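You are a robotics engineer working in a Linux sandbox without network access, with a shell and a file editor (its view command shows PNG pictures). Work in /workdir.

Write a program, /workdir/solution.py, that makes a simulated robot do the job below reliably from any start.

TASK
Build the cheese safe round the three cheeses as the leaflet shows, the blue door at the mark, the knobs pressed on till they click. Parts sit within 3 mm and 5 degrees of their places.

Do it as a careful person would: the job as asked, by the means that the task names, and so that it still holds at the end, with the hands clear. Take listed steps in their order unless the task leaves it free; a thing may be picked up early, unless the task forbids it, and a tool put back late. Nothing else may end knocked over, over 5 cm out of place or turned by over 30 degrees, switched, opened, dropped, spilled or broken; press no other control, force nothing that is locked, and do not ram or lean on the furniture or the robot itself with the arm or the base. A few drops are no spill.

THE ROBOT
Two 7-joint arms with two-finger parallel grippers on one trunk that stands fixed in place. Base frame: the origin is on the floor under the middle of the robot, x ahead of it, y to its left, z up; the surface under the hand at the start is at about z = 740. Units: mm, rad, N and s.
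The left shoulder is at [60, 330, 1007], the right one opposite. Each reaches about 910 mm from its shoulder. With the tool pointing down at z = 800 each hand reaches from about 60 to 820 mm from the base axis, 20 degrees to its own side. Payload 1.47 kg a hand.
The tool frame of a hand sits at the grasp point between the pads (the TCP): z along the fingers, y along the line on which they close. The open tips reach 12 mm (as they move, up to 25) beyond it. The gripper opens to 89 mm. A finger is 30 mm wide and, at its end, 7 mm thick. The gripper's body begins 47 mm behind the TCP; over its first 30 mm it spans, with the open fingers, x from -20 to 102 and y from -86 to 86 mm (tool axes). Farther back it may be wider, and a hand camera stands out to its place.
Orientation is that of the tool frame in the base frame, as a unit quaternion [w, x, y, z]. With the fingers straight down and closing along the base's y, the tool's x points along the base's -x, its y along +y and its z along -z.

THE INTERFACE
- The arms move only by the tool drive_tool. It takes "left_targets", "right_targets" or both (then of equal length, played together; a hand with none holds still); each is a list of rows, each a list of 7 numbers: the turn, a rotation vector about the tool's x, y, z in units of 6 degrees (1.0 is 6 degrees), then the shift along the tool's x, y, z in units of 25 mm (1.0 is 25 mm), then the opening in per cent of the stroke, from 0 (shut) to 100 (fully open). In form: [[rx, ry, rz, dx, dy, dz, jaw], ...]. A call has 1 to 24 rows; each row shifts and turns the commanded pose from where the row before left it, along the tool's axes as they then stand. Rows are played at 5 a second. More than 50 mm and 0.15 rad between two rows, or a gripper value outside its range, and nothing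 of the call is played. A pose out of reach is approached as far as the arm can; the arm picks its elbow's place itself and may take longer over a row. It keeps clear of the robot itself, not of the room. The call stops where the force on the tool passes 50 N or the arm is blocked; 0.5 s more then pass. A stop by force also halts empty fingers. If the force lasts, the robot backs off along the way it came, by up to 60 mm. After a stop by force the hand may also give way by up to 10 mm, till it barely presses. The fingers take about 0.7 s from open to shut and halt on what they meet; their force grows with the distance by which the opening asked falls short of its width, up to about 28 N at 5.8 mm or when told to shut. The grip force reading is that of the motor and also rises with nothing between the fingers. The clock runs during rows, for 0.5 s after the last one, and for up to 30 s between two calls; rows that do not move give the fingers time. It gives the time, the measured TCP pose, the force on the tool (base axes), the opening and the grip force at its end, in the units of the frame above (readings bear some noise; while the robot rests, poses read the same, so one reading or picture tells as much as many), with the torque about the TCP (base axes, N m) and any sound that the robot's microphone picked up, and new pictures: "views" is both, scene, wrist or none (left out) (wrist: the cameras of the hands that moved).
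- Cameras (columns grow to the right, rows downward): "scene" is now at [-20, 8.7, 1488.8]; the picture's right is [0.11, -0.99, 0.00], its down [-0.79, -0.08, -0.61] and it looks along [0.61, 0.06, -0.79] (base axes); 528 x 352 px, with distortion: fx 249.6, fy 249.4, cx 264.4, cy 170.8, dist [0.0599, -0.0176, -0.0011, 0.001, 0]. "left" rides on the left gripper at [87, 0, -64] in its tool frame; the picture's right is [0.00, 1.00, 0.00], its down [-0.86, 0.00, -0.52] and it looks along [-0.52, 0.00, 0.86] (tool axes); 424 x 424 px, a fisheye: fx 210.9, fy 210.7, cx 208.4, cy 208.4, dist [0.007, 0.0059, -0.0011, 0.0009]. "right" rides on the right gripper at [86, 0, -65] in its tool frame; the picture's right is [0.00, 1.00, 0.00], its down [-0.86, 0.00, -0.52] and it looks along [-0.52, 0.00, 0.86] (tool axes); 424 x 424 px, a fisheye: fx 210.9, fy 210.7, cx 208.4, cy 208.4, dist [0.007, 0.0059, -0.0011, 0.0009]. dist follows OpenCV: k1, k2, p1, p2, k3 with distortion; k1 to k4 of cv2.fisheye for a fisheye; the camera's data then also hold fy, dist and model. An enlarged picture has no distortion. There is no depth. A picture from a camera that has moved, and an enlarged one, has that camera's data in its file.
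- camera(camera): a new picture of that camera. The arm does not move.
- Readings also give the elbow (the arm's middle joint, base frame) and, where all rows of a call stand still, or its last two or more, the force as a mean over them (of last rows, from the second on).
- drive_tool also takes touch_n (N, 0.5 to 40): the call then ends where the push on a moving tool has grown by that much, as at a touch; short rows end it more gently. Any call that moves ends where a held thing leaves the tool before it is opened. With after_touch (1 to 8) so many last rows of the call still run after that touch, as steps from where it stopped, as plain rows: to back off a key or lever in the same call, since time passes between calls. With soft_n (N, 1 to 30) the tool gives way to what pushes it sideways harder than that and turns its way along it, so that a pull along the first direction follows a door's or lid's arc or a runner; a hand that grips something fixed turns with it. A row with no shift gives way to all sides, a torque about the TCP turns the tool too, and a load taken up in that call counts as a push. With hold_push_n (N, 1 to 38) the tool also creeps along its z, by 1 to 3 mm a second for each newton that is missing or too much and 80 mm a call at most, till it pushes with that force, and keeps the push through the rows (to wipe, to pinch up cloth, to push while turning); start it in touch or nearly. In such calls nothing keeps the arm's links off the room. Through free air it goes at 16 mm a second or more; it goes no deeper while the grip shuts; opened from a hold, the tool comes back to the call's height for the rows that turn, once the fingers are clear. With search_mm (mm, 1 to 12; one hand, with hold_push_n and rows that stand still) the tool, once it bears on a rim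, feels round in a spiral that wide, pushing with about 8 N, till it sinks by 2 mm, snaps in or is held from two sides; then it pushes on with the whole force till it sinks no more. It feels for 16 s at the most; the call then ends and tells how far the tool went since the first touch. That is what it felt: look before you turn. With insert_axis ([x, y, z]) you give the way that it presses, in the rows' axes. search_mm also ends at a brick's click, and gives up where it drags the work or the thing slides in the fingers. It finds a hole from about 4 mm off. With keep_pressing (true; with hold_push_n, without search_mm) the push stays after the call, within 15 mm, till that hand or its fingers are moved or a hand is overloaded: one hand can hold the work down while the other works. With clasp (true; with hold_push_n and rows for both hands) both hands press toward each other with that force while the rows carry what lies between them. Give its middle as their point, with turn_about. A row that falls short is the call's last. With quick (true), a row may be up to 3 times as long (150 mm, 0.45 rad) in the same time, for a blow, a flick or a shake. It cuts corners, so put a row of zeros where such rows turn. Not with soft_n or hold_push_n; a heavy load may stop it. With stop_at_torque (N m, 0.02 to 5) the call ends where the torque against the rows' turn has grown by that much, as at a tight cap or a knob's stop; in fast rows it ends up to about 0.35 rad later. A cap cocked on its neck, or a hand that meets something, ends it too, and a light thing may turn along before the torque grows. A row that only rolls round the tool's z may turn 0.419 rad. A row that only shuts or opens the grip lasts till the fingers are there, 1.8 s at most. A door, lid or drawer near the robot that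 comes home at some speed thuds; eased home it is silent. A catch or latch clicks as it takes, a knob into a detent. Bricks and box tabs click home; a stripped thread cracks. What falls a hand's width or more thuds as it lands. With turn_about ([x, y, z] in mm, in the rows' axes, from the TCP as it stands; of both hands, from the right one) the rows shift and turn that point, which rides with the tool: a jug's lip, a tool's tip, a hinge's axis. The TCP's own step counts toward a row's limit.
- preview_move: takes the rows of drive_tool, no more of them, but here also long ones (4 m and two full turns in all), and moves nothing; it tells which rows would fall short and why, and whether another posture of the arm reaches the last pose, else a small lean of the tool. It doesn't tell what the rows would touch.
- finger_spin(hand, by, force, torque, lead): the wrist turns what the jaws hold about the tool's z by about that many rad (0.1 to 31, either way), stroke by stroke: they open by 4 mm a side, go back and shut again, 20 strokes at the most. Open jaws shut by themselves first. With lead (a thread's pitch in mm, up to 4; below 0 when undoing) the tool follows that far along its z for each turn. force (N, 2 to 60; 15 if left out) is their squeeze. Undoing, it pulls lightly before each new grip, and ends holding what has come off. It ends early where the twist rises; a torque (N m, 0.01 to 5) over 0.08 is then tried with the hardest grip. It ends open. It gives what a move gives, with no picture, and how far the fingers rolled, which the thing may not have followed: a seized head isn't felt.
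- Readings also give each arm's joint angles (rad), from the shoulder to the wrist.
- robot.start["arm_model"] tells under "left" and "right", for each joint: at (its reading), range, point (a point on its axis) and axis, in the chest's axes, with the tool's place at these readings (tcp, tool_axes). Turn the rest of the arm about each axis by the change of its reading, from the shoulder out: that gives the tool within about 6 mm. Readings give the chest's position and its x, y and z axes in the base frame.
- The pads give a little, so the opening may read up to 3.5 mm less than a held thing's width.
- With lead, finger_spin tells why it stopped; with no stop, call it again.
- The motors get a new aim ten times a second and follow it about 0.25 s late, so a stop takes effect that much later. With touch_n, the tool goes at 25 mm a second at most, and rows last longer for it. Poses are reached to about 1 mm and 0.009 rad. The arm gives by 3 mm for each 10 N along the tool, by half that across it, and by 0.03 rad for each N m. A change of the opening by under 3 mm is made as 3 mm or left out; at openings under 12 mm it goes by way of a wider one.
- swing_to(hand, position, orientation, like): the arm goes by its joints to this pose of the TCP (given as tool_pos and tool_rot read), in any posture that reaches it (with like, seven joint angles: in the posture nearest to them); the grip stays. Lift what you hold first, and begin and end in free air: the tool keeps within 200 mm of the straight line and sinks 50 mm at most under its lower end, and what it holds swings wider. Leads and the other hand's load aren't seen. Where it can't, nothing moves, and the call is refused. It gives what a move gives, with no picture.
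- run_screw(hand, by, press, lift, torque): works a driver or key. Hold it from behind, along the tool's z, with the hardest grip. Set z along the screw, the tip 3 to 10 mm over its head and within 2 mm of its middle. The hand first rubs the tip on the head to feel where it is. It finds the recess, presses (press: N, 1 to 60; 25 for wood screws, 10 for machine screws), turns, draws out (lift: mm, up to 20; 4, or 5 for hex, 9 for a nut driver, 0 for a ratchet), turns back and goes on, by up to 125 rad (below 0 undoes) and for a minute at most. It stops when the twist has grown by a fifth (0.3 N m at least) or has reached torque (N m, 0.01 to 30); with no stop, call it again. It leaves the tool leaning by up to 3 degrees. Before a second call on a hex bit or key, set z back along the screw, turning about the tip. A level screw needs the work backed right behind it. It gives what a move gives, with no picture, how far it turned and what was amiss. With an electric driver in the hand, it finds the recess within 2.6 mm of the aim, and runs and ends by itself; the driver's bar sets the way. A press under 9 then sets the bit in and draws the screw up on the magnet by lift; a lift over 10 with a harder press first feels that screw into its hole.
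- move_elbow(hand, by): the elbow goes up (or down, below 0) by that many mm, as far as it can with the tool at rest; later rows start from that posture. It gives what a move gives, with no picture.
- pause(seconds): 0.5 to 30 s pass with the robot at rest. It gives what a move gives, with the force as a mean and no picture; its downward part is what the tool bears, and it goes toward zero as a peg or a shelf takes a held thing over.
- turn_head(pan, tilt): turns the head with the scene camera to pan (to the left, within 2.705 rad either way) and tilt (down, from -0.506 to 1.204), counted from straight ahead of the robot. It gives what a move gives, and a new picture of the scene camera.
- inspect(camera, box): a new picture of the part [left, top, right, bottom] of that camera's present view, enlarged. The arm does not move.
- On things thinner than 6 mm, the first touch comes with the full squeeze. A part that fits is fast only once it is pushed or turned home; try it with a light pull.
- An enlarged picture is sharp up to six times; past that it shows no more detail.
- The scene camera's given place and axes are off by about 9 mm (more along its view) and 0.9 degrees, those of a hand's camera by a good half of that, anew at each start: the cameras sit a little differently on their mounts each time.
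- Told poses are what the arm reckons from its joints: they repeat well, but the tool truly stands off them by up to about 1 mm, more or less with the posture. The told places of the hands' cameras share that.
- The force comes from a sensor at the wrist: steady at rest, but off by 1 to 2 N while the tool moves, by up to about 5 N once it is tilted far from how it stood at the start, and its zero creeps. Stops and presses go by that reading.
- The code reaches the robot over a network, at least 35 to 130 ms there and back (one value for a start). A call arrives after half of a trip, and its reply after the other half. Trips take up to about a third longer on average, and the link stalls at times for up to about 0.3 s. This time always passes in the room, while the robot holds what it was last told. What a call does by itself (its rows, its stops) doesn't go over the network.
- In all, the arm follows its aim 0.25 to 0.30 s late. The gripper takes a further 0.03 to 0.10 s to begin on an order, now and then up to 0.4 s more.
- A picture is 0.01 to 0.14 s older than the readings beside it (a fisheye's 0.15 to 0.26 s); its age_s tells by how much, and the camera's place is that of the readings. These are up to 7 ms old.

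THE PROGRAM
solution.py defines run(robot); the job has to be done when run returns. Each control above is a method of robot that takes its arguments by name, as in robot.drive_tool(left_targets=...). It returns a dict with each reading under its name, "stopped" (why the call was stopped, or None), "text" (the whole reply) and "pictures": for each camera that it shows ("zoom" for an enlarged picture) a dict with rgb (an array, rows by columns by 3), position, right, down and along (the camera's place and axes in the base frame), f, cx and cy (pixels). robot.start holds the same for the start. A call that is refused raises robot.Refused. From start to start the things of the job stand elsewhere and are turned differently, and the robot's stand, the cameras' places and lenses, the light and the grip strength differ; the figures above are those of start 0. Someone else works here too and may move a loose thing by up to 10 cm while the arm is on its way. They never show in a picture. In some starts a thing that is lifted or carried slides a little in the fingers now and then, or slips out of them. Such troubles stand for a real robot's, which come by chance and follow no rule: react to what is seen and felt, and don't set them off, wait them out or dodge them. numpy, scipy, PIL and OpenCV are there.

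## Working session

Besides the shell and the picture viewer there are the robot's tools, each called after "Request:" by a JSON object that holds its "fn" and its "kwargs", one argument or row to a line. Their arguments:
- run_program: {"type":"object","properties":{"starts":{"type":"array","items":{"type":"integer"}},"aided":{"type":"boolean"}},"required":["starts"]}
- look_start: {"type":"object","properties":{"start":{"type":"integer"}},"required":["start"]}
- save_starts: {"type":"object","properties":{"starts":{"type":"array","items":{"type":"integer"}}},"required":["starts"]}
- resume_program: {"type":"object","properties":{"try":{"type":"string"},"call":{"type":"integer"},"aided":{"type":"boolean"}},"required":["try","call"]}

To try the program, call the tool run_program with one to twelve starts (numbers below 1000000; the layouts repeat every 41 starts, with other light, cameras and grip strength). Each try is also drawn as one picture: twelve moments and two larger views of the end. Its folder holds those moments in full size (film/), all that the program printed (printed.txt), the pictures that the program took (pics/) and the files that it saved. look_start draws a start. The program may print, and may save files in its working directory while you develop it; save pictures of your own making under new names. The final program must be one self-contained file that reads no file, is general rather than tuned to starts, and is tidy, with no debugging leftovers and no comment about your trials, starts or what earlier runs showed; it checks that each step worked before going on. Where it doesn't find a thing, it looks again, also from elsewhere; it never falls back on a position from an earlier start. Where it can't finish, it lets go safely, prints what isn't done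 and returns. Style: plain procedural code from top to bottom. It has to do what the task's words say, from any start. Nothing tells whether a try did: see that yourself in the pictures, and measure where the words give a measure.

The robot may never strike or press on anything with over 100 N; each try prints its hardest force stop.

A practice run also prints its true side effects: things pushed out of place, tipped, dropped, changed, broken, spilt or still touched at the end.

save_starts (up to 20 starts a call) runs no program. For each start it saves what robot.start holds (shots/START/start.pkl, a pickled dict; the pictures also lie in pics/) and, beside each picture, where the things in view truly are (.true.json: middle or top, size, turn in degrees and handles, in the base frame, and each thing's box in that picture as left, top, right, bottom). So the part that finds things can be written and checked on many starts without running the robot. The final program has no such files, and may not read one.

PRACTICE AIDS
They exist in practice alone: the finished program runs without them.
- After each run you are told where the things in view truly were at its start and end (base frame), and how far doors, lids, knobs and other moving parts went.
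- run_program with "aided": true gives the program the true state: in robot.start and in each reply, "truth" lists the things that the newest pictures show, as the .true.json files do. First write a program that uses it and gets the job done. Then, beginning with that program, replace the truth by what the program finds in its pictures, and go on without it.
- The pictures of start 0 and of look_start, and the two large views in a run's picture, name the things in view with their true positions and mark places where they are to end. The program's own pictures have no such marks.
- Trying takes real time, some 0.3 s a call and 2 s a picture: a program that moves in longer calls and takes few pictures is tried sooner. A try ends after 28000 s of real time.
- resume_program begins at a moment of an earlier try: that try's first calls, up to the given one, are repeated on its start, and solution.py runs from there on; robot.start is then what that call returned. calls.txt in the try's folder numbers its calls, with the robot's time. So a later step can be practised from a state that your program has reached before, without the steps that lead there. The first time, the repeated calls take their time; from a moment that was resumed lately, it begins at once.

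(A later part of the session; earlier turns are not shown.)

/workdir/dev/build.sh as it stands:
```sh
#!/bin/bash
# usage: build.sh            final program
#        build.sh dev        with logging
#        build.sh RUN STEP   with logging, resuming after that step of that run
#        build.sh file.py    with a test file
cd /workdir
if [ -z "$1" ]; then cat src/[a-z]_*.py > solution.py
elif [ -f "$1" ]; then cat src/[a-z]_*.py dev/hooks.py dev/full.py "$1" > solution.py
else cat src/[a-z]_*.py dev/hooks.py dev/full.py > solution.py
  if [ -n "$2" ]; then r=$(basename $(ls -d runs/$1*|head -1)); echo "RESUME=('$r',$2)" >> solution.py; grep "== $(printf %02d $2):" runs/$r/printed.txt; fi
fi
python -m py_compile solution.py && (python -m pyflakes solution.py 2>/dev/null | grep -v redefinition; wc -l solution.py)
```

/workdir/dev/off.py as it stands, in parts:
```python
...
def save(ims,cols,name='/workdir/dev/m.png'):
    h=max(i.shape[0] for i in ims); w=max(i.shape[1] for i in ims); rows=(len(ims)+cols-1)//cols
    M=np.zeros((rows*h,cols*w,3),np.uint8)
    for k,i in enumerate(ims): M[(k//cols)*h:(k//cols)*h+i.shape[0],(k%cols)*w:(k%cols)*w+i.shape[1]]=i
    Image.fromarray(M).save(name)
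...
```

Request:
{"fn": "run_program", "kwargs": {
  "starts": [100,101,102,103,104,105,106,107,108,109,110,111]
}}

```text
start 100: the program ran to its end; ended at 959 s after 605 calls; force stops 0; side effects: none; picture: runs/054_start100/film.png
truly, at the start (base frame, mm): cheese safe base middle [562.0, 57.0, 757.0], turned -79.0 degrees; small round cheese middle [407.0, -148.0, 758.0], turned -127.0 degrees; small round cheese middle [313.0, -302.0, 758.0], turned -173.0 degrees; small round cheese middle [427.0, -482.0, 758.0], turned -95.0 degrees; grooved post middle [365.0, 450.0, 831.0], turned -83.0 degrees; grooved post middle [372.0, 390.0, 831.0], turned -83.0 degrees; grooved post middle [379.0, 331.0, 831.0], turned 97.0 degrees; grooved post middle [386.0, 271.0, 831.0], turned 7.0 degrees; gauze panel middle [503.0, 301.0, 810.0], turned -65.0 degrees; gauze panel middle [541.0, 319.0, 810.0], turned -65.0 degrees; gauze panel middle [579.0, 336.0, 810.0], turned -65.0 degrees; sliding door panel middle [618.0, 355.0, 829.0], turned -65.0 degrees; cheese safe roof middle [628.0, -293.0, 757.0], turned 179.0 degrees; post knob middle [396.0, 194.0, 750.0], turned -61.0 degrees; post knob middle [390.0, 21.0, 750.0], turned 109.0 degrees; post knob middle [344.0, 47.0, 750.0], turned 4.0 degrees
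truly, at the end (base frame, mm): cheese safe base middle [540.0, 58.0, 757.0], turned -79.0 degrees; small round cheese middle [572.0, 65.0, 788.0], turned -131.0 degrees; small round cheese middle [517.0, 17.0, 788.0], turned -178.0 degrees; small round cheese middle [503.0, 88.0, 788.0], turned -129.0 degrees; grooved post middle [634.0, -5.0, 837.0], turned 100.0 degrees; grooved post middle [445.0, 121.0, 837.0], turned -79.0 degrees; grooved post middle [476.0, -36.0, 837.0], turned 10.0 degrees; gauze panel middle [618.0, 74.0, 834.0], turned -79.0 degrees; gauze panel middle [555.0, -20.0, 834.0], turned 11.0 degrees; sliding door panel middle [461.0, 43.0, 853.0], turned -79.0 degrees; cheese safe roof middle [539.0, 59.0, 917.0], turned -79.0 degrees; post knob middle [473.0, -40.0, 921.0], turned -64.0 degrees; post knob middle [441.0, 125.0, 921.0], turned 130.0 degrees; post knob middle [639.0, -8.0, 921.0], turned 6.0 degrees; post knob middle [606.0, 157.0, 921.0], turned -21.0 degrees; post holder middle [373.0, 360.0, 752.0], turned -84.0 degrees
Mishap: the roof slipped out of the fingers.

start 101: the program ran to its end; ended at 905 s after 579 calls; force stops 0; side effects: none; picture: runs/054_start101/film.png
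truly, at the start (base frame, mm): cheese safe base middle [573.0, 10.0, 757.0], turned -6.0 degrees; small round cheese middle [315.0, -35.0, 758.0], turned -15.0 degrees; small round cheese middle [337.0, -150.0, 758.0], turned 76.0 degrees; small round cheese middle [365.0, -378.0, 758.0], turned 65.0 degrees; grooved post middle [340.0, 492.0, 831.0], turned -102.0 degrees; grooved post middle [328.0, 434.0, 831.0], turned -102.0 degrees; grooved post middle [315.0, 375.0, 831.0], turned 78.0 degrees; grooved post middle [303.0, 316.0, 831.0], turned -12.0 degrees; gauze panel middle [495.0, 262.0, 810.0], turned -93.0 degrees; gauze panel middle [537.0, 260.0, 810.0], turned -93.0 degrees; gauze panel middle [579.0, 257.0, 810.0], turned -93.0 degrees; sliding door panel middle [623.0, 255.0, 829.0], turned -93.0 degrees; cheese safe roof middle [567.0, -287.0, 757.0], turned 95.0 degrees; post knob middle [303.0, 93.0, 750.0], turned -79.0 degrees; post knob middle [364.0, 229.0, 750.0], turned 48.0 degrees; post knob middle [382.0, -17.0, 750.0], turned -107.0 degrees
truly, at the end (base frame, mm): cheese safe base middle [508.0, 19.0, 757.0], turned -5.0 degrees; small round cheese middle [543.0, -14.0, 788.0], turned -21.0 degrees; small round cheese middle [469.0, -8.0, 788.0], turned 70.0 degrees; small round cheese middle [511.0, 52.0, 788.0], turned 120.0 degrees; grooved post middle [581.0, -68.0, 838.0], turned 85.0 degrees; grooved post middle [435.0, 107.0, 838.0], turned -95.0 degrees; grooved post middle [421.0, -53.0, 837.0], turned -5.0 degrees; gauze panel middle [588.0, 12.0, 834.0], turned -95.0 degrees; gauze panel middle [428.0, 27.0, 834.0], turned -95.0 degrees; sliding door panel middle [501.0, -60.0, 853.0], turned 175.0 degrees; cheese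 safe roof middle [508.0, 19.0, 917.0], turned -5.0 degrees; post knob middle [584.0, -72.0, 921.0], turned -78.0 degrees; post knob middle [416.0, -57.0, 921.0], turned 48.0 degrees; post knob middle [432.0, 111.0, 921.0], turned -107.0 degrees; post knob middle [600.0, 95.0, 921.0], turned 4.0 degrees; post holder middle [322.0, 404.0, 752.0], turned -102.0 degrees

start 102: the program ran to its end; ended at 1020 s after 632 calls; force stops 0; side effects: none; picture: runs/054_start102/film.png
truly, at the start (base frame, mm): cheese safe base middle [712.0, 80.0, 757.0], turned 79.0 degrees; small round cheese middle [534.0, -22.0, 758.0], turned 92.0 degrees; small round cheese middle [455.0, -107.0, 758.0], turned -86.0 degrees; small round cheese middle [669.0, -344.0, 758.0], turned 47.0 degrees; grooved post middle [489.0, 467.0, 831.0], turned -101.0 degrees; grooved post middle [478.0, 408.0, 831.0], turned -101.0 degrees; grooved post middle [467.0, 349.0, 831.0], turned 79.0 degrees; grooved post middle [456.0, 290.0, 831.0], turned -11.0 degrees; gauze panel middle [599.0, 356.0, 810.0], turned -110.0 degrees; gauze panel middle [638.0, 341.0, 810.0], turned -110.0 degrees; gauze panel middle [677.0, 327.0, 810.0], turned -110.0 degrees; sliding door panel middle [719.0, 311.0, 829.0], turned -110.0 degrees; cheese safe roof middle [670.0, -175.0, 757.0], turned 1.0 degrees; post knob middle [517.0, 153.0, 750.0], turned -5.0 degrees; post knob middle [468.0, 202.0, 750.0], turned -59.0 degrees; post knob middle [536.0, 93.0, 750.0], turned 125.0 degrees
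truly, at the end (base frame, mm): cheese safe base middle [532.0, 110.0, 757.0], turned 90.0 degrees; small round cheese middle [564.0, 147.0, 788.0], turned 62.0 degrees; small round cheese middle [564.0, 73.0, 788.0], turned -86.0 degrees; small round cheese middle [501.0, 110.0, 788.0], turned 93.0 degrees; grooved post middle [612.0, 30.0, 837.0], turned 90.0 degrees; grooved post middle [611.0, 190.0, 837.0], turned 179.0 degrees; grooved post middle [451.0, 190.0, 837.0], turned -90.0 degrees; grooved post middle [452.0, 29.0, 837.0], turned 0.0 degrees; gauze panel middle [532.0, 30.0, 834.0], turned 0.0 degrees; gauze panel middle [452.0, 109.0, 834.0], turned -90.0 degrees; sliding door panel middle [611.0, 109.0, 853.0], turned -90.0 degrees; cheese safe roof middle [532.0, 109.0, 917.0], turned 90.0 degrees; post knob middle [615.0, 194.0, 921.0], turned -13.0 degrees; post knob middle [448.0, 25.0, 921.0], turned -67.0 degrees; post knob middle [447.0, 194.0, 921.0], turned 120.0 degrees; post knob middle [616.0, 26.0, 921.0], turned -4.0 degrees

start 103: the program ran to its end; ended at 1122 s after 747 calls; force stops 0; side effects: none; picture: runs/054_start103/film.png
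truly, at the start (base frame, mm): cheese safe base middle [594.0, 93.0, 757.0], turned 154.0 degrees; small round cheese middle [385.0, -60.0, 758.0], turned 89.0 degrees; small round cheese middle [468.0, -126.0, 758.0], turned -1.0 degrees; small round cheese middle [419.0, -307.0, 758.0], turned 93.0 degrees; grooved post middle [416.0, 536.0, 831.0], turned -93.0 degrees; grooved post middle [413.0, 476.0, 831.0], turned -93.0 degrees; grooved post middle [410.0, 417.0, 831.0], turned 87.0 degrees; grooved post middle [407.0, 357.0, 831.0], turned -3.0 degrees; gauze panel middle [522.0, 392.0, 810.0], turned -73.0 degrees; gauze panel middle [562.0, 404.0, 810.0], turned -73.0 degrees; gauze panel middle [602.0, 417.0, 810.0], turned -73.0 degrees; sliding door panel middle [644.0, 430.0, 829.0], turned -73.0 degrees; cheese safe roof middle [718.0, -234.0, 757.0], turned -106.0 degrees; post knob middle [510.0, 278.0, 750.0], turned -109.0 degrees; post knob middle [451.0, 261.0, 750.0], turned -160.0 degrees; post knob middle [420.0, 44.0, 750.0], turned -104.0 degrees
truly, at the end (base frame, mm): cheese safe base middle [541.0, 69.0, 757.0], turned 180.0 degrees; small round cheese middle [577.0, 100.0, 788.0], turned 89.0 degrees; small round cheese middle [541.0, 38.0, 788.0], turned -1.0 degrees; small round cheese middle [505.0, 99.0, 788.0], turned 48.0 degrees; grooved post middle [620.0, -11.0, 837.0], turned 90.0 degrees; grooved post middle [621.0, 149.0, 837.0], turned 180.0 degrees; grooved post middle [460.0, 150.0, 837.0], turned -90.0 degrees; grooved post middle [460.0, -11.0, 837.0], turned -1.0 degrees; gauze panel middle [621.0, 69.0, 834.0], turned -90.0 degrees; gauze panel middle [541.0, -11.0, 834.0], turned -180.0 degrees; gauze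 panel middle [460.0, 70.0, 834.0], turned -90.0 degrees; sliding door panel middle [540.0, 149.0, 853.0], turned 180.0 degrees; cheese safe roof middle [540.0, 70.0, 917.0], turned 180.0 degrees; post knob middle [456.0, -15.0, 921.0], turned -127.0 degrees; post knob middle [625.0, 153.0, 921.0], turned -167.0 degrees; post knob middle [456.0, 154.0, 921.0], turned 129.0 degrees
Mishap: the panel does not stand in its grooves.
Mishap: the panel hangs lower than it seemed.
Mishap: the knob slipped out of the fingers.

start 104: the program ran to its end; ended at 976 s after 624 calls; force stops 0; side effects: none; picture: runs/054_start104/film.png
truly, at the start (base frame, mm): cheese safe base middle [644.0, 110.0, 757.0], turned -94.0 degrees; small round cheese middle [472.0, -71.0, 758.0], turned 78.0 degrees; small round cheese middle [484.0, -225.0, 758.0], turned -51.0 degrees; small round cheese middle [646.0, -382.0, 758.0], turned -27.0 degrees; grooved post middle [506.0, 475.0, 831.0], turned -103.0 degrees; grooved post middle [493.0, 417.0, 831.0], turned -103.0 degrees; grooved post middle [480.0, 358.0, 831.0], turned 77.0 degrees; grooved post middle [466.0, 300.0, 831.0], turned -13.0 degrees; gauze panel middle [637.0, 396.0, 810.0], turned -73.0 degrees; gauze panel middle [677.0, 408.0, 810.0], turned -73.0 degrees; gauze panel middle [717.0, 420.0, 810.0], turned -73.0 degrees; sliding door panel middle [759.0, 433.0, 829.0], turned -73.0 degrees; cheese safe roof middle [646.0, -169.0, 757.0], turned 0.0 degrees; post knob middle [643.0, 270.0, 750.0], turned -77.0 degrees; post knob middle [495.0, 51.0, 750.0], turned -70.0 degrees; post knob middle [481.0, 223.0, 750.0], turned -102.0 degrees
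truly, at the end (base frame, mm): cheese safe base middle [539.0, 79.0, 757.0], turned -90.0 degrees; small round cheese middle [571.0, 79.0, 788.0], turned 78.0 degrees; small round cheese middle [508.0, 44.0, 788.0], turned -54.0 degrees; small round cheese middle [508.0, 116.0, 788.0], turned 33.0 degrees; grooved post middle [619.0, -1.0, 837.0], turned 90.0 degrees; grooved post middle [459.0, 159.0, 837.0], turned -91.0 degrees; grooved post middle [459.0, -1.0, 838.0], turned 0.0 degrees; gauze panel middle [538.0, -1.0, 834.0], turned 0.0 degrees; sliding door panel middle [458.0, 79.0, 853.0], turned -90.0 degrees; cheese safe roof middle [539.0, 79.0, 917.0], turned -90.0 degrees; post knob middle [623.0, 163.0, 921.0], turned -101.0 degrees; post knob middle [455.0, -5.0, 921.0], turned -22.0 degrees; post knob middle [455.0, 163.0, 921.0], turned -113.0 degrees; post knob middle [623.0, -5.0, 921.0], turned 141.0 degrees; post holder middle [486.0, 388.0, 752.0], turned -103.0 degrees
Mishap: the knob slipped out of the fingers.
Mishap: the left hand was stopped on its way.

start 105: the program ran to its end; ended at 920 s after 589 calls; force stops 0; side effects: none; picture: runs/054_start105/film.png
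truly, at the start (base frame, mm): cheese safe base middle [565.0, -122.0, 757.0], turned -169.0 degrees; small round cheese middle [389.0, -293.0, 758.0], turned -25.0 degrees; small round cheese middle [342.0, -370.0, 758.0], turned -92.0 degrees; small round cheese middle [377.0, -517.0, 758.0], turned -115.0 degrees; grooved post middle [391.0, 246.0, 831.0], turned -102.0 degrees; grooved post middle [379.0, 188.0, 831.0], turned -102.0 degrees; grooved post middle [367.0, 129.0, 831.0], turned 78.0 degrees; grooved post middle [354.0, 70.0, 831.0], turned -12.0 degrees; gauze panel middle [492.0, 190.0, 810.0], turned -108.0 degrees; gauze panel middle [532.0, 177.0, 810.0], turned -108.0 degrees; gauze panel middle [572.0, 164.0, 810.0], turned -108.0 degrees; sliding door panel middle [614.0, 150.0, 829.0], turned -108.0 degrees; cheese safe roof middle [586.0, -465.0, 757.0], turned -29.0 degrees; post knob middle [400.0, -30.0, 750.0], turned -118.0 degrees; post knob middle [492.0, 34.0, 750.0], turned -29.0 degrees; post knob middle [348.0, -102.0, 750.0], turned 64.0 degrees
truly, at the end (base frame, mm): cheese safe base middle [491.0, -39.0, 757.0], turned 165.0 degrees; small round cheese middle [535.0, -17.0, 788.0], turned -24.0 degrees; small round cheese middle [484.0, -69.0, 788.0], turned -91.0 degrees; small round cheese middle [465.0, 0.0, 788.0], turned -160.0 degrees; grooved post middle [549.0, -137.0, 838.0], turned 75.0 degrees; grooved post middle [588.0, 18.0, 837.0], turned 164.0 degrees; grooved post middle [393.0, -97.0, 837.0], turned -15.0 degrees; grooved post middle [433.0, 59.0, 838.0], turned -105.0 degrees; gauze panel middle [471.0, -117.0, 834.0], turned 165.0 degrees; gauze panel middle [413.0, -19.0, 834.0], turned -104.0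 degrees; sliding door panel middle [511.0, 39.0, 853.0], turned 165.0 degrees; cheese safe roof middle [491.0, -39.0, 917.0], turned 165.0 degrees; post knob middle [388.0, -99.0, 921.0], turned -113.0 degrees; post knob middle [430.0, 64.0, 921.0], turned -20.0 degrees; post knob middle [593.0, 21.0, 921.0], turned 31.0 degrees; post knob middle [552.0, -142.0, 921.0], turned -68.0 degrees

start 106: the program ran to its end; ended at 932 s after 576 calls; force stops 0; side effects: none; picture: runs/054_start106/film.png
truly, at the start (base frame, mm): cheese safe base middle [708.0, -13.0, 757.0], turned -19.0 degrees; small round cheese middle [546.0, -288.0, 758.0], turned 21.0 degrees; small round cheese middle [457.0, -247.0, 758.0], turned -9.0 degrees; small round cheese middle [480.0, -376.0, 758.0], turned 169.0 degrees; grooved post middle [475.0, 396.0, 831.0], turned -84.0 degrees; grooved post middle [481.0, 336.0, 831.0], turned -84.0 degrees; grooved post middle [488.0, 277.0, 831.0], turned 96.0 degrees; grooved post middle [495.0, 217.0, 831.0], turned 6.0 degrees; gauze panel middle [620.0, 386.0, 810.0], turned -129.0 degrees; gauze panel middle [653.0, 360.0, 810.0], turned -129.0 degrees; gauze panel middle [685.0, 334.0, 810.0], turned -129.0 degrees; sliding door panel middle [720.0, 306.0, 829.0], turned -129.0 degrees; cheese safe roof middle [724.0, -386.0, 757.0], turned 77.0 degrees; post knob middle [535.0, 96.0, 750.0], turned 36.0 degrees; post knob middle [458.0, -52.0, 750.0], turned -84.0 degrees; post knob middle [567.0, -187.0, 750.0], turned -72.0 degrees
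truly, at the end (base frame, mm): cheese safe base middle [529.0, 39.0, 757.0], turned 0.0 degrees; small round cheese middle [493.0, 8.0, 788.0], turned 18.0 degrees; small round cheese middle [566.0, 9.0, 788.0], turned -9.0 degrees; small round cheese middle [529.0, 71.0, 788.0], turned -161.0 degrees; grooved post middle [610.0, -41.0, 838.0], turned 90.0 degrees; grooved post middle [449.0, 120.0, 837.0], turned -90.0 degrees; grooved post middle [449.0, -41.0, 837.0], turned -2.0 degrees; gauze panel middle [610.0, 39.0, 834.0], turned 90.0 degrees; gauze panel middle [530.0, 120.0, 834.0], turned 180.0 degrees; gauze panel middle [450.0, 40.0, 834.0], turned 90.0 degrees; sliding door panel middle [529.0, -41.0, 853.0], turned -180.0 degrees; cheese safe roof middle [529.0, 39.0, 917.0], turned 0.0 degrees; post knob middle [614.0, -45.0, 921.0], turned 24.0 degrees; post knob middle [445.0, 124.0, 921.0], turned -130.0 degrees; post knob middle [445.0, -45.0, 921.0], turned -77.0 degrees; post knob middle [613.0, 124.0, 921.0], turned 177.0 degrees

start 107: the program ran to its end; ended at 924 s after 600 calls; force stops 0; side effects: none; picture: runs/054_start107/film.png
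truly, at the start (base frame, mm): cheese safe base middle [557.0, 71.0, 757.0], turned -83.0 degrees; small round cheese middle [407.0, -162.0, 758.0], turned 11.0 degrees; small round cheese middle [313.0, -287.0, 758.0], turned -13.0 degrees; small round cheese middle [392.0, -335.0, 758.0], turned -159.0 degrees; grooved post middle [375.0, 405.0, 831.0], turned -92.0 degrees; grooved post middle [373.0, 345.0, 831.0], turned -92.0 degrees; grooved post middle [371.0, 285.0, 831.0], turned 88.0 degrees; grooved post middle [368.0, 225.0, 831.0], turned -2.0 degrees; gauze panel middle [487.0, 362.0, 810.0], turned -112.0 degrees; gauze panel middle [526.0, 347.0, 810.0], turned -112.0 degrees; gauze panel middle [565.0, 331.0, 810.0], turned -112.0 degrees; sliding door panel middle [606.0, 315.0, 829.0], turned -112.0 degrees; cheese safe roof middle [575.0, -184.0, 757.0], turned 87.0 degrees; post knob middle [403.0, 151.0, 750.0], turned 75.0 degrees; post knob middle [362.0, 136.0, 750.0], turned 66.0 degrees; post knob middle [330.0, -61.0, 750.0], turned -156.0 degrees
truly, at the end (base frame, mm): cheese safe base middle [538.0, 70.0, 757.0], turned -91.0 degrees; small round cheese middle [571.0, 70.0, 788.0], turned 11.0 degrees; small round cheese middle [507.0, 35.0, 788.0], turned -13.0 degrees; small round cheese middle [507.0, 107.0, 788.0], turned -100.0 degrees; grooved post middle [618.0, -11.0, 838.0], turned 90.0 degrees; grooved post middle [459.0, 151.0, 838.0], turned -91.0 degrees; grooved post middle [457.0, -9.0, 837.0], turned -1.0 degrees; gauze panel middle [619.0, 69.0, 834.0], turned -91.0 degrees; gauze panel middle [537.0, -10.0, 834.0], turned -1.0 degrees; sliding door panel middle [458.0, 71.0, 853.0], turned -91.0 degrees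; cheese safe roof middle [538.0, 70.0, 917.0], turned -91.0 degrees; post knob middle [453.0, -13.0, 921.0], turned 74.0 degrees; post knob middle [455.0, 156.0, 921.0], turned 64.0 degrees; post knob middle [622.0, -15.0, 921.0], turned -166.0 degrees; post knob middle [624.0, 153.0, 921.0], turned -152.0 degrees; post holder middle [371.0, 315.0, 752.0], turned -92.0 degrees

start 108: the program ran to its end; ended at 988 s after 594 calls; force stops 0; side effects: none; picture: runs/054_start108/film.png
truly, at the start (base frame, mm): cheese safe base middle [642.0, 68.0, 757.0], turned 179.0 degrees; small round cheese middle [533.0, -166.0, 758.0], turned -83.0 degrees; small round cheese middle [527.0, -248.0, 758.0], turned 175.0 degrees; small round cheese middle [593.0, -370.0, 758.0], turned -8.0 degrees; grooved post middle [529.0, 433.0, 831.0], turned -112.0 degrees; grooved post middle [506.0, 377.0, 831.0], turned -112.0 degrees; grooved post middle [484.0, 322.0, 831.0], turned 68.0 degrees; grooved post middle [461.0, 266.0, 831.0], turned -22.0 degrees; gauze panel middle [645.0, 449.0, 810.0], turned -114.0 degrees; gauze panel middle [684.0, 432.0, 810.0], turned -114.0 degrees; gauze panel middle [722.0, 415.0, 810.0], turned -114.0 degrees; sliding door panel middle [762.0, 397.0, 829.0], turned -114.0 degrees; cheese safe roof middle [708.0, -195.0, 757.0], turned 2.0 degrees; post knob middle [487.0, 130.0, 750.0], turned -140.0 degrees; post knob middle [456.0, 185.0, 750.0], turned -172.0 degrees; post knob middle [431.0, 82.0, 750.0], turned -90.0 degrees
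truly, at the end (base frame, mm): cheese safe base middle [541.0, 80.0, 757.0], turned 179.0 degrees; small round cheese middle [540.0, 47.0, 788.0], turned 174.0 degrees; small round cheese middle [507.0, 112.0, 788.0], turned -69.0 degrees; grooved post middle [620.0, -2.0, 837.0], turned 89.0 degrees; grooved post middle [463.0, 161.0, 837.0], turned -93.0 degrees; grooved post middle [459.0, 1.0, 838.0], turned -1.0 degrees; gauze panel middle [622.0, 78.0, 834.0], turned -91.0 degrees; gauze panel middle [540.0, -1.0, 834.0], turned -1.0 degrees; gauze panel middle [461.0, 81.0, 834.0], turned -91.0 degrees; sliding door panel middle [544.0, 160.0, 853.0], turned 179.0 degrees; cheese safe roof middle [541.0, 79.0, 917.0], turned 179.0 degrees; post knob middle [628.0, 162.0, 921.0], turned -141.0 degrees; post knob middle [459.0, 165.0, 921.0], turned 174.0 degrees; post knob middle [624.0, -6.0, 921.0], turned -142.0 degrees; post knob middle [455.0, -3.0, 921.0], turned 28.0 degrees; post holder middle [495.0, 350.0, 752.0], turned -112.0 degrees

start 109: the program ran to its end; ended at 884 s after 588 calls; force stops 0; side effects: none; picture: runs/054_start109/film.png
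truly, at the start (base frame, mm): cheese safe base middle [643.0, -163.0, 757.0], turned 178.0 degrees; small round cheese middle [450.0, -314.0, 758.0], turned 53.0 degrees; small round cheese middle [533.0, -386.0, 758.0], turned -163.0 degrees; small round cheese middle [490.0, -469.0, 758.0], turned -74.0 degrees; grooved post middle [473.0, 332.0, 831.0], turned -91.0 degrees; grooved post middle [472.0, 272.0, 831.0], turned -91.0 degrees; grooved post middle [471.0, 212.0, 831.0], turned 89.0 degrees; grooved post middle [470.0, 152.0, 831.0], turned -1.0 degrees; gauze panel middle [632.0, 75.0, 810.0], turned -82.0 degrees; gauze panel middle [674.0, 81.0, 810.0], turned -82.0 degrees; gauze panel middle [715.0, 86.0, 810.0], turned -82.0 degrees; sliding door panel middle [759.0, 92.0, 829.0], turned -82.0 degrees; cheese safe roof middle [759.0, -451.0, 757.0], turned 141.0 degrees; post knob middle [553.0, -15.0, 750.0], turned -30.0 degrees; post knob middle [565.0, 101.0, 750.0], turned -157.0 degrees; post knob middle [433.0, -194.0, 750.0], turned 4.0 degrees
truly, at the end (base frame, mm): cheese safe base middle [501.0, -90.0, 757.0], turned 90.0 degrees; small round cheese middle [534.0, -126.0, 788.0], turned 53.0 degrees; small round cheese middle [534.0, -53.0, 788.0], turned -117.0 degrees; small round cheese middle [471.0, -89.0, 788.0], turned -89.0 degrees; grooved post middle [421.0, -10.0, 838.0], turned -90.0 degrees; grooved post middle [422.0, -170.0, 837.0], turned 0.0 degrees; grooved post middle [581.0, -170.0, 837.0], turned 91.0 degrees; gauze panel middle [502.0, -169.0, 834.0], turned 0.0 degrees; gauze panel middle [421.0, -90.0, 834.0], turned 90.0 degrees; sliding door panel middle [581.0, -90.0, 853.0], turned -90.0 degrees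; cheese safe roof middle [502.0, -90.0, 917.0], turned 90.0 degrees; post knob middle [585.0, -173.0, 921.0], turned -35.0 degrees; post knob middle [585.0, -6.0, 921.0], turned -157.0 degrees; post knob middle [418.0, -174.0, 921.0], turned -40.0 degrees; post knob middle [417.0, -6.0, 921.0], turned 61.0 degrees

start 110: the program ran to its end; ended at 913 s after 584 calls; force stops 0; side effects: none; picture: runs/054_start110/film.png
truly, at the start (base frame, mm): cheese safe base middle [604.0, 24.0, 757.0], turned -107.0 degrees; small round cheese middle [401.0, -107.0, 758.0], turned -76.0 degrees; small round cheese middle [359.0, -207.0, 758.0], turned -76.0 degrees; small round cheese middle [395.0, -329.0, 758.0], turned 129.0 degrees; grooved post middle [359.0, 524.0, 831.0], turned -80.0 degrees; grooved post middle [369.0, 465.0, 831.0], turned -80.0 degrees; grooved post middle [379.0, 406.0, 831.0], turned 100.0 degrees; grooved post middle [389.0, 347.0, 831.0], turned 10.0 degrees; gauze panel middle [605.0, 390.0, 810.0], turned -95.0 degrees; gauze panel middle [647.0, 387.0, 810.0], turned -95.0 degrees; gauze panel middle [689.0, 383.0, 810.0], turned -95.0 degrees; sliding door panel middle [733.0, 379.0, 829.0], turned -95.0 degrees; cheese safe roof middle [591.0, -241.0, 757.0], turned -7.0 degrees; post knob middle [535.0, 312.0, 750.0], turned 114.0 degrees; post knob middle [450.0, 184.0, 750.0], turned -90.0 degrees; post knob middle [359.0, 108.0, 750.0], turned 19.0 degrees
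truly, at the end (base frame, mm): cheese safe base middle [551.0, 100.0, 757.0], turned -91.0 degrees; small round cheese middle [583.0, 100.0, 788.0], turned -76.0 degrees; small round cheese middle [520.0, 64.0, 788.0], turned -77.0 degrees; small round cheese middle [520.0, 137.0, 788.0], turned -172.0 degrees; grooved post middle [630.0, 18.0, 837.0], turned 89.0 degrees; grooved post middle [472.0, 181.0, 837.0], turned -90.0 degrees; grooved post middle [469.0, 21.0, 837.0], turned 0.0 degrees; gauze panel middle [631.0, 99.0, 834.0], turned -91.0 degrees; gauze panel middle [550.0, 19.0, 834.0], turned -1.0 degrees; sliding door panel middle [470.0, 101.0, 853.0], turned -91.0 degrees; cheese safe roof middle [550.0, 100.0, 917.0], turned -91.0 degrees; post knob middle [636.0, 183.0, 921.0], turned 101.0 degrees; post knob middle [468.0, 185.0, 921.0], turned -70.0 degrees; post knob middle [634.0, 14.0, 921.0], turned 13.0 degrees; post knob middle [465.0, 17.0, 921.0], turned -82.0 degrees; post holder middle [375.0, 436.0, 752.0], turned -81.0 degrees

start 111: the program ran to its end; ended at 1030 s after 647 calls; force stops 0; side effects: none; picture: runs/054_start111/film.png
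truly, at the start (base frame, mm): cheese safe base middle [687.0, -25.0, 757.0], turned 7.0 degrees; small round cheese middle [463.0, -98.0, 758.0], turned -62.0 degrees; small round cheese middle [412.0, -215.0, 758.0], turned 155.0 degrees; small round cheese middle [407.0, -374.0, 758.0], turned -80.0 degrees; grooved post middle [412.0, 449.0, 831.0], turned -75.0 degrees; grooved post middle [427.0, 391.0, 831.0], turned -75.0 degrees; grooved post middle [443.0, 333.0, 831.0], turned 105.0 degrees; grooved post middle [459.0, 275.0, 831.0], turned 15.0 degrees; gauze panel middle [612.0, 273.0, 810.0], turned -84.0 degrees; gauze panel middle [653.0, 278.0, 810.0], turned -84.0 degrees; gauze panel middle [695.0, 283.0, 810.0], turned -84.0 degrees; sliding door panel middle [739.0, 288.0, 829.0], turned -84.0 degrees; cheese safe roof middle [611.0, -301.0, 757.0], turned -112.0 degrees; post knob middle [547.0, 172.0, 750.0], turned 166.0 degrees; post knob middle [517.0, 1.0, 750.0], turned -67.0 degrees; post knob middle [513.0, 75.0, 750.0], turned 101.0 degrees
truly, at the end (base frame, mm): cheese safe base middle [500.0, 30.0, 757.0], turned 9.0 degrees; small round cheese middle [470.0, -7.0, 788.0], turned -36.0 degrees; small round cheese middle [542.0, 4.0, 788.0], turned 150.0 degrees; small round cheese middle [495.0, 63.0, 788.0], turned 19.0 degrees; grooved post middle [592.0, -36.0, 837.0], turned 99.0 degrees; grooved post middle [408.0, 96.0, 837.0], turned -81.0 degrees; grooved post middle [434.0, -63.0, 838.0], turned 9.0 degrees; gauze panel middle [580.0, 42.0, 834.0], turned -81.0 degrees; gauze panel middle [421.0, 17.0, 834.0], turned -81.0 degrees; sliding door panel middle [513.0, -50.0, 853.0], turned -170.0 degrees; cheese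 safe roof middle [500.0, 29.0, 917.0], turned 9.0 degrees; post knob middle [597.0, -39.0, 921.0], turned 131.0 degrees; post knob middle [570.0, 127.0, 921.0], turned -65.0 degrees; post knob middle [431.0, -67.0, 921.0], turned 96.0 degrees; post knob middle [404.0, 99.0, 921.0], turned -101.0 degrees; post holder middle [435.0, 362.0, 752.0], turned -75.0 degrees
```

```bash
cd /workdir; ls runs/054_start103 runs/054_start103/film; ls runs/054_start103/pics | wc -l; cp solution.py dev/solution_054.py
```

```text
runs/054_start103:
calls.txt
film
film.png
pics
printed.txt
solution.py

runs/054_start103/film:
00_0s.png
01_71s.png
02_106s.png
03_155s.png
04_218s.png
05_314s.png
06_401s.png
07_550s.png
08_722s.png
09_888s.png
10_1004s.png
11_1122s.png
260
```

View /workdir/runs/054_start103/film.png

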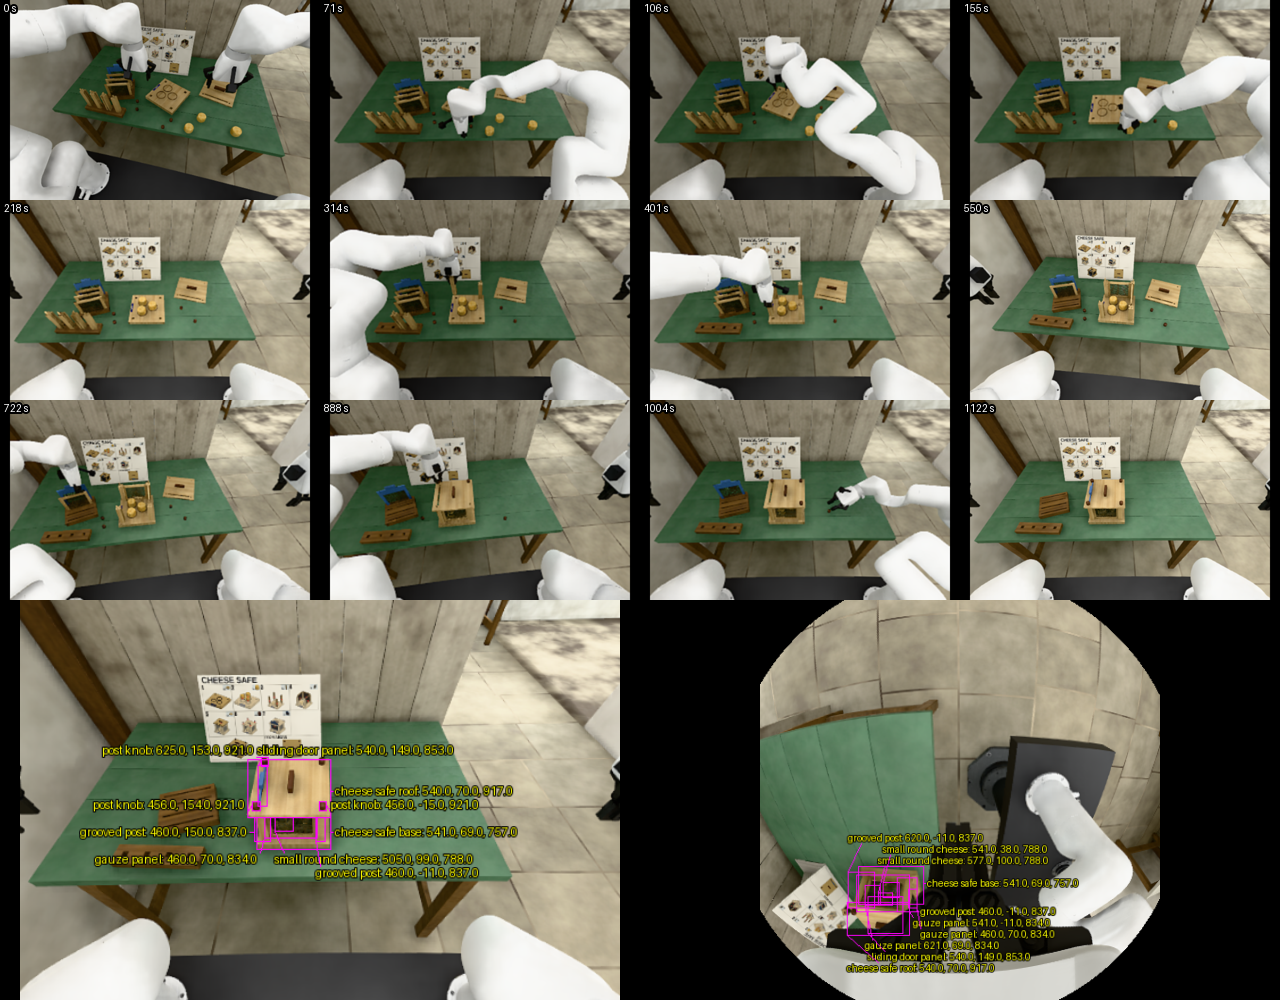

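```bash
cd /workdir && grep -n "turn_head" runs/054_start103/calls.txt; grep -n "turn_head" runs/054_start104/calls.txt; grep -n "turn_head" runs/054_start100/calls.txt; awk '$1>=335 && $1<=365' runs/054_start103/calls.txt | tr '\n' ';'; ls runs/054_start103/pics | grep png | tr '\n' ' '
```

```text
3:3 10.5 s turn_head
344:344 550.4 s turn_head
426:426 650.1 s turn_head
637:637 952.8 s turn_head
3:3 10.6 s turn_head
451:451 718.5 s turn_head
559:559 894.6 s turn_head
3:3 10.4 s turn_head
422:422 677.8 s turn_head
335 534.5 s drive_tool;336 535.5 s drive_tool;337 536.7 s drive_tool;338 538.0 s drive_tool;339 540.1 s drive_tool;340 541.1 s drive_tool;341 542.0 s drive_tool;342 547.3 s drive_tool;343 549.3 s swing_to;344 550.4 s turn_head;345 550.5 s inspect;346 550.5 s inspect;347 550.6 s inspect;348 550.6 s inspect;349 550.7 s inspect;350 550.7 s inspect;351 559.5 s drive_tool;352 560.6 s pause;353 560.6 s inspect;354 561.6 s drive_tool;355 564.4 s drive_tool;356 565.6 s drive_tool;357 567.0 s drive_tool;358 569.8 s drive_tool;359 570.9 s pause;360 570.9 s inspect;361 579.9 s drive_tool;362 580.9 s pause;363 581.0 s inspect;364 582.1 s pause;365 582.1 s inspect;000_left.png 000_right.png 000_scene.png 004_scene.png 005_zoom.png 006_zoom.png 007_zoom.png 008_zoom.png 009_zoom.png 010_zoom.png 014_zoom.png 018_zoom.png 021_zoom.png 025_zoom.png 029_zoom.png 043_zoom.png 057_zoom.png 083_zoom.png 091_zoom.png 099_zoom.png 101_zoom.png 109_zoom.png 117_zoom.png 119_zoom.png 127_zoom.png 135_zoom.png 138_zoom.png 149_zoom.png 153_zoom.png 156_zoom.png 159_zoom.png 163_zoom.png 165_zoom.png 174_zoom.png 176_zoom.png 183_zoom.png 187_zoom.png 190_zoom.png 197_zoom.png 200_zoom.png 207_zoom.png 210_zoom.png 212_zoom.png 215_zoom.png 218_zoom.png 225_zoom.png 228_zoom.png 235_zoom.png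 238_zoom.png 240_zoom.png 245_zoom.png 247_zoom.png 255_zoom.png 258_zoom.png 265_zoom.png 268_zoom.png 270_zoom.png 278_zoom.png 281_zoom.png 283_zoom.png 322_left.png 325_zoom.png 327_zoom.png 334_zoom.png 338_zoom.png 340_zoom.png 382_scene.png 383_zoom.png 384_zoom.png 385_zoom.png 386_zoom.png 387_zoom.png 388_zoom.png 391_zoom.png 398_zoom.png 402_zoom.png 404_zoom.png 426_zoom.png 430_zoom.png 467_scene.png 468_zoom.png 469_zoom.png 470_zoom.png 471_zoom.png 472_zoom.png 473_zoom.png 476_zoom.png 478_zoom.png 485_zoom.png 488_zoom.png 490_zoom.png 526_left.png 530_zoom.png 532_zoom.png 539_zoom.png 542_zoom.png 544_zoom.png 581_left.png 587_zoom.png 591_zoom.png 599_zoom.png 606_zoom.png 609_zoom.png 617_zoom.png 619_zoom.png 632_zoom.png 639_zoom.png 641_zoom.png 654_zoom.png 661_zoom.png 663_zoom.png 674_zoom.png 685_scene.png 686_zoom.png 687_zoom.png 688_zoom.png 689_zoom.png 690_zoom.png 691_zoom.png 695_zoom.png 701_zoom.png 715_zoom.png 722_zoom.png 724_zoom.png 738_zoom.png 740_zoom.png 749_zoom.png 753_zoom.png 755_zoom.png 796_left.png 
```

```bash
cd /workdir && python - <<'EOF'
from PIL import Image
import numpy as np
fs=['334_zoom','338_zoom','340_zoom','384_zoom','391_zoom','398_zoom','402_zoom','404_zoom','426_zoom']
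M=Image.new('RGB',(3*440,3*400))
for k,f in enumerate(fs):
    im=Image.open(f'runs/054_start103/pics/{f}.png').convert('RGB'); im.thumbnail((440,400)); M.paste(im,((k%3)*440,(k//3)*400))
M.save('dev/m.png')
EOF
awk '$1>=296 && $1<=343' runs/054_start103/calls.txt | tr '\n' ';' | sed 's/ s drive_tool//g'; echo;  awk '$1>=364 && $1<=430' runs/054_start103/calls.txt | tr '\n' ';' | sed 's/ s drive_tool//g'
```

```text
296 491.5;297 492.6 s pause;298 492.6 s inspect;299 500.9;300 502.0 s pause;301 502.0 s inspect;302 503.1 s pause;303 503.2 s inspect;304 504.5;305 505.4;306 506.2;307 507.0;308 507.7;309 508.5;310 509.3;311 510.0;312 510.8;313 511.6;314 512.3;315 513.1;316 513.9;317 514.6;318 515.4;319 516.1;320 516.9;321 517.7;322 518.5;323 519.2;324 520.0;325 520.7;326 521.5;327 522.3;328 523.0;329 523.8;330 524.6;331 525.3;332 526.1;333 527.2;334 532.6;335 534.5;336 535.5;337 536.7;338 538.0;339 540.1;340 541.1;341 542.0;342 547.3;343 549.3 s swing_to;
364 582.1 s pause;365 582.1 s inspect;366 583.5;367 584.4;368 585.1;369 585.9;370 586.7;371 587.4;372 588.2;373 589.0;374 589.7;375 590.5;376 591.3;377 592.0;378 593.5;379 594.3;380 595.1;381 595.9;382 596.6;383 597.4;384 598.1;385 602.4;386 603.4 s pause;387 603.5 s inspect;388 612.1;389 613.2 s pause;390 613.2 s inspect;391 615.0;392 615.8;393 617.3;394 618.1;395 618.9;396 619.6;397 620.4;398 621.1;399 621.9;400 622.7;401 623.4;402 624.2;403 625.0;404 625.7;405 626.5;406 627.3;407 628.0;408 628.8;409 629.5;410 630.3;411 631.1;412 631.8;413 632.6;414 633.4;415 634.1;416 634.9;417 635.7;418 636.4;419 637.2;420 638.7;421 639.7;422 640.9;423 646.4;424 647.5;425 648.9 s swing_to;426 650.1 s turn_head;427 650.1 s inspect;428 650.2 s inspect;429 650.2 s inspect;430 650.3 s inspect;
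```

View /workdir/dev/m.png

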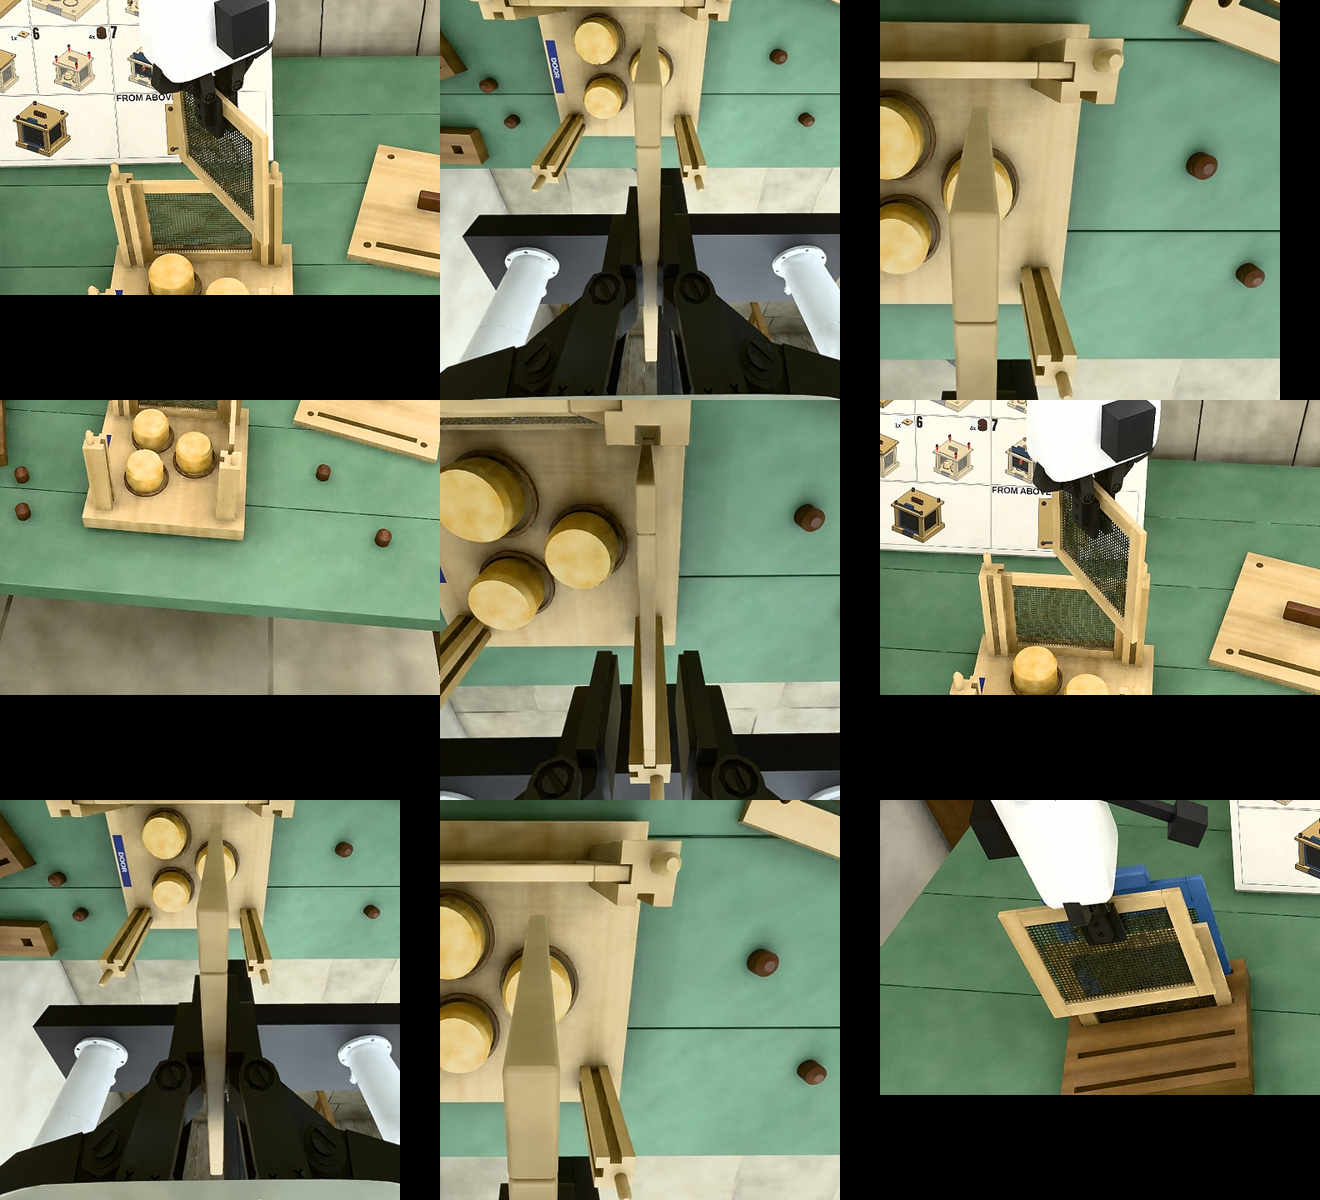

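```bash
cd /workdir && cat > solution.py <<'EOF'
def run(robot):
    print(robot.start["text"][:1500])
EOF
awk '$1>=425 && $1<=452' runs/054_start104/calls.txt | tr '\n' ';' | sed 's/ s drive_tool//g'; echo; awk '$1>=535 && $1<=575' runs/054_start104/calls.txt | tr '\n' ';' | sed 's/ s drive_tool//g'
```

```text
425 665.2;426 666.4;427 667.4;428 672.4;429 673.9;430 674.9 s pause;431 674.9 s inspect;432 684.6;433 687.2;434 688.3;435 689.5;436 691.2;437 692.3 s pause;438 692.3 s inspect;439 698.2;440 699.2 s pause;441 699.2 s inspect;442 700.4;443 702.6;444 704.0;445 705.0;446 709.3;447 710.3 s pause;448 711.5;449 716.2;450 717.4 s swing_to;451 718.5 s turn_head;452 718.6 s inspect;
535 851.7 s inspect;536 853.3 s pause;537 853.4 s inspect;538 854.9;539 856.6;540 857.6;541 858.9;542 860.4;543 861.6;544 864.1;545 865.2;546 870.3;547 871.7 s swing_to;548 877.4;549 879.6;550 880.7 s pause;551 880.7 s inspect;552 882.9 s pause;553 882.9 s inspect;554 884.8;555 885.6 s swing_to;556 891.2;557 892.6;558 893.5 s swing_to;559 894.6 s turn_head;560 894.7 s inspect;561 894.8 s inspect;562 894.8 s inspect;563 894.9 s inspect;564 894.9 s inspect;565 895.0 s inspect;566 903.2;567 904.2 s pause;568 904.3 s inspect;569 905.5 s pause;570 905.6 s inspect;571 906.8;572 909.0;573 910.8;574 912.2;575 917.2;
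```

Request:
{"fn": "resume_program", "kwargs": {
  "try": "054_start103",
  "call": 339
}}

```text
start 103: the program ran to its end; ended at 540 s after 0 calls; force stops 0; side effects: cs panel is still touched; picture: runs/055_start103/film.png
truly, at the start (base frame, mm): cheese safe base middle [594.0, 93.0, 757.0], turned 154.0 degrees; small round cheese middle [385.0, -60.0, 758.0], turned 89.0 degrees; small round cheese middle [468.0, -126.0, 758.0], turned -1.0 degrees; small round cheese middle [419.0, -307.0, 758.0], turned 93.0 degrees; grooved post middle [416.0, 536.0, 831.0], turned -93.0 degrees; grooved post middle [413.0, 476.0, 831.0], turned -93.0 degrees; grooved post middle [410.0, 417.0, 831.0], turned 87.0 degrees; grooved post middle [407.0, 357.0, 831.0], turned -3.0 degrees; gauze panel middle [522.0, 392.0, 810.0], turned -73.0 degrees; gauze panel middle [562.0, 404.0, 810.0], turned -73.0 degrees; gauze panel middle [602.0, 417.0, 810.0], turned -73.0 degrees; sliding door panel middle [644.0, 430.0, 829.0], turned -73.0 degrees; cheese safe roof middle [718.0, -234.0, 757.0], turned -106.0 degrees; post knob middle [510.0, 278.0, 750.0], turned -109.0 degrees; post knob middle [451.0, 261.0, 750.0], turned -160.0 degrees; post knob middle [420.0, 44.0, 750.0], turned -104.0 degrees
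truly, at the end (base frame, mm): cheese safe base middle [540.0, 69.0, 757.0], turned 180.0 degrees; small round cheese middle [578.0, 101.0, 788.0], turned 89.0 degrees; small round cheese middle [541.0, 38.0, 788.0], turned -1.0 degrees; small round cheese middle [505.0, 101.0, 788.0], turned 47.0 degrees; grooved post middle [627.0, -11.0, 838.0], turned 89.0 degrees; grooved post middle [626.0, 149.0, 838.0], turned 180.0 degrees; grooved post middle [461.0, 149.0, 837.0], turned -91.0 degrees; grooved post middle [452.0, -10.0, 838.0], turned 0.0 degrees; gauze panel middle [626.0, 68.0, 834.0], turned -90.0 degrees; gauze panel middle [537.0, -10.0, 843.0], turned 0.0 degrees; gauze panel middle [602.0, 417.0, 810.0], turned -73.0 degrees; sliding door panel middle [644.0, 430.0, 829.0], turned -73.0 degrees; cheese safe roof middle [718.0, -234.0, 757.0], turned -106.0 degrees; post knob middle [510.0, 278.0, 750.0], turned -109.0 degrees; post knob middle [451.0, 261.0, 750.0], turned -160.0 degrees; post knob middle [454.0, -217.0, 750.0], turned -103.0 degrees
time_s: 540.1
left_tool_pos: [536.4, -10.1, 930.5]
left_tool_rot: [-0.005, 1.0, -0.003, -0.003]
left_contact_force: [0.6, -0.2, 0.2]
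left_torque: [0.02, 0.04, 0.0]
left_gripper_width: 0.0
left_gripper_force: 22.1
left_joint angles: [0.424, 0.435, 0.243, 1.581, -0.117, 1.15, 0.689]
left_elbow: [209.1, 249.0, 1251.1]
right_tool_pos: [300.3, -500.0, 1100.0]
right_tool_rot: [-0.002, 0.708, -0.706, -0.001]
right_contact_force: [0.0, 0.1, -0.4]
right_torque: [-0.01, 0.03, 0.0]
right_gripper_width: 67.7
right_gripper_force: 0.1
right_joint angles: [-0.595, -0.614, -0.016, 2.206, -0.005, 1.55, 0.958]
right_elbow: [-45.0, -260.3, 1277.0]
left joints allow a turn about the tool's z of: [4.189, -2.443]
chest position: [0.2, 0.1, 1006.8]
chest axes: [[1.0, 0.0, 0.0], [0.0, 1.0, 0.0], [0.0, 0.0, 1.0]]
head pan, tilt: [0.0, 0.85]
stopped in row 8 (left hand): the force on the tool changed by as much as was asked; the commanded pose now lies on the row's line, as far along as the tool got
```

```bash
cd /workdir && dev/build.sh
```

```text
2002 solution.py
```

```bash
cd /workdir && ls runs/055_start103/film runs/055_start103/pics; python - <<'EOF'
from PIL import Image
fs=['385_zoom','386_zoom','387_zoom','388_zoom','383_zoom','382_scene']
M=Image.new('RGB',(3*528,2*352))
for k,f in enumerate(fs):
    im=Image.open(f'runs/054_start103/pics/{f}.png').convert('RGB'); im.thumbnail((528,352)); M.paste(im,((k%3)*528,(k//3)*352))
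M.save('dev/m.png')
EOF
```

```text
runs/055_start103/film:
00_0s.png
01_37s.png
02_83s.png
03_106s.png
04_126s.png
05_164s.png
06_194s.png
07_245s.png
08_291s.png
09_372s.png
10_446s.png
11_540s.pngls: cannot access 'runs/055_start103/pics': No such file or directory
```

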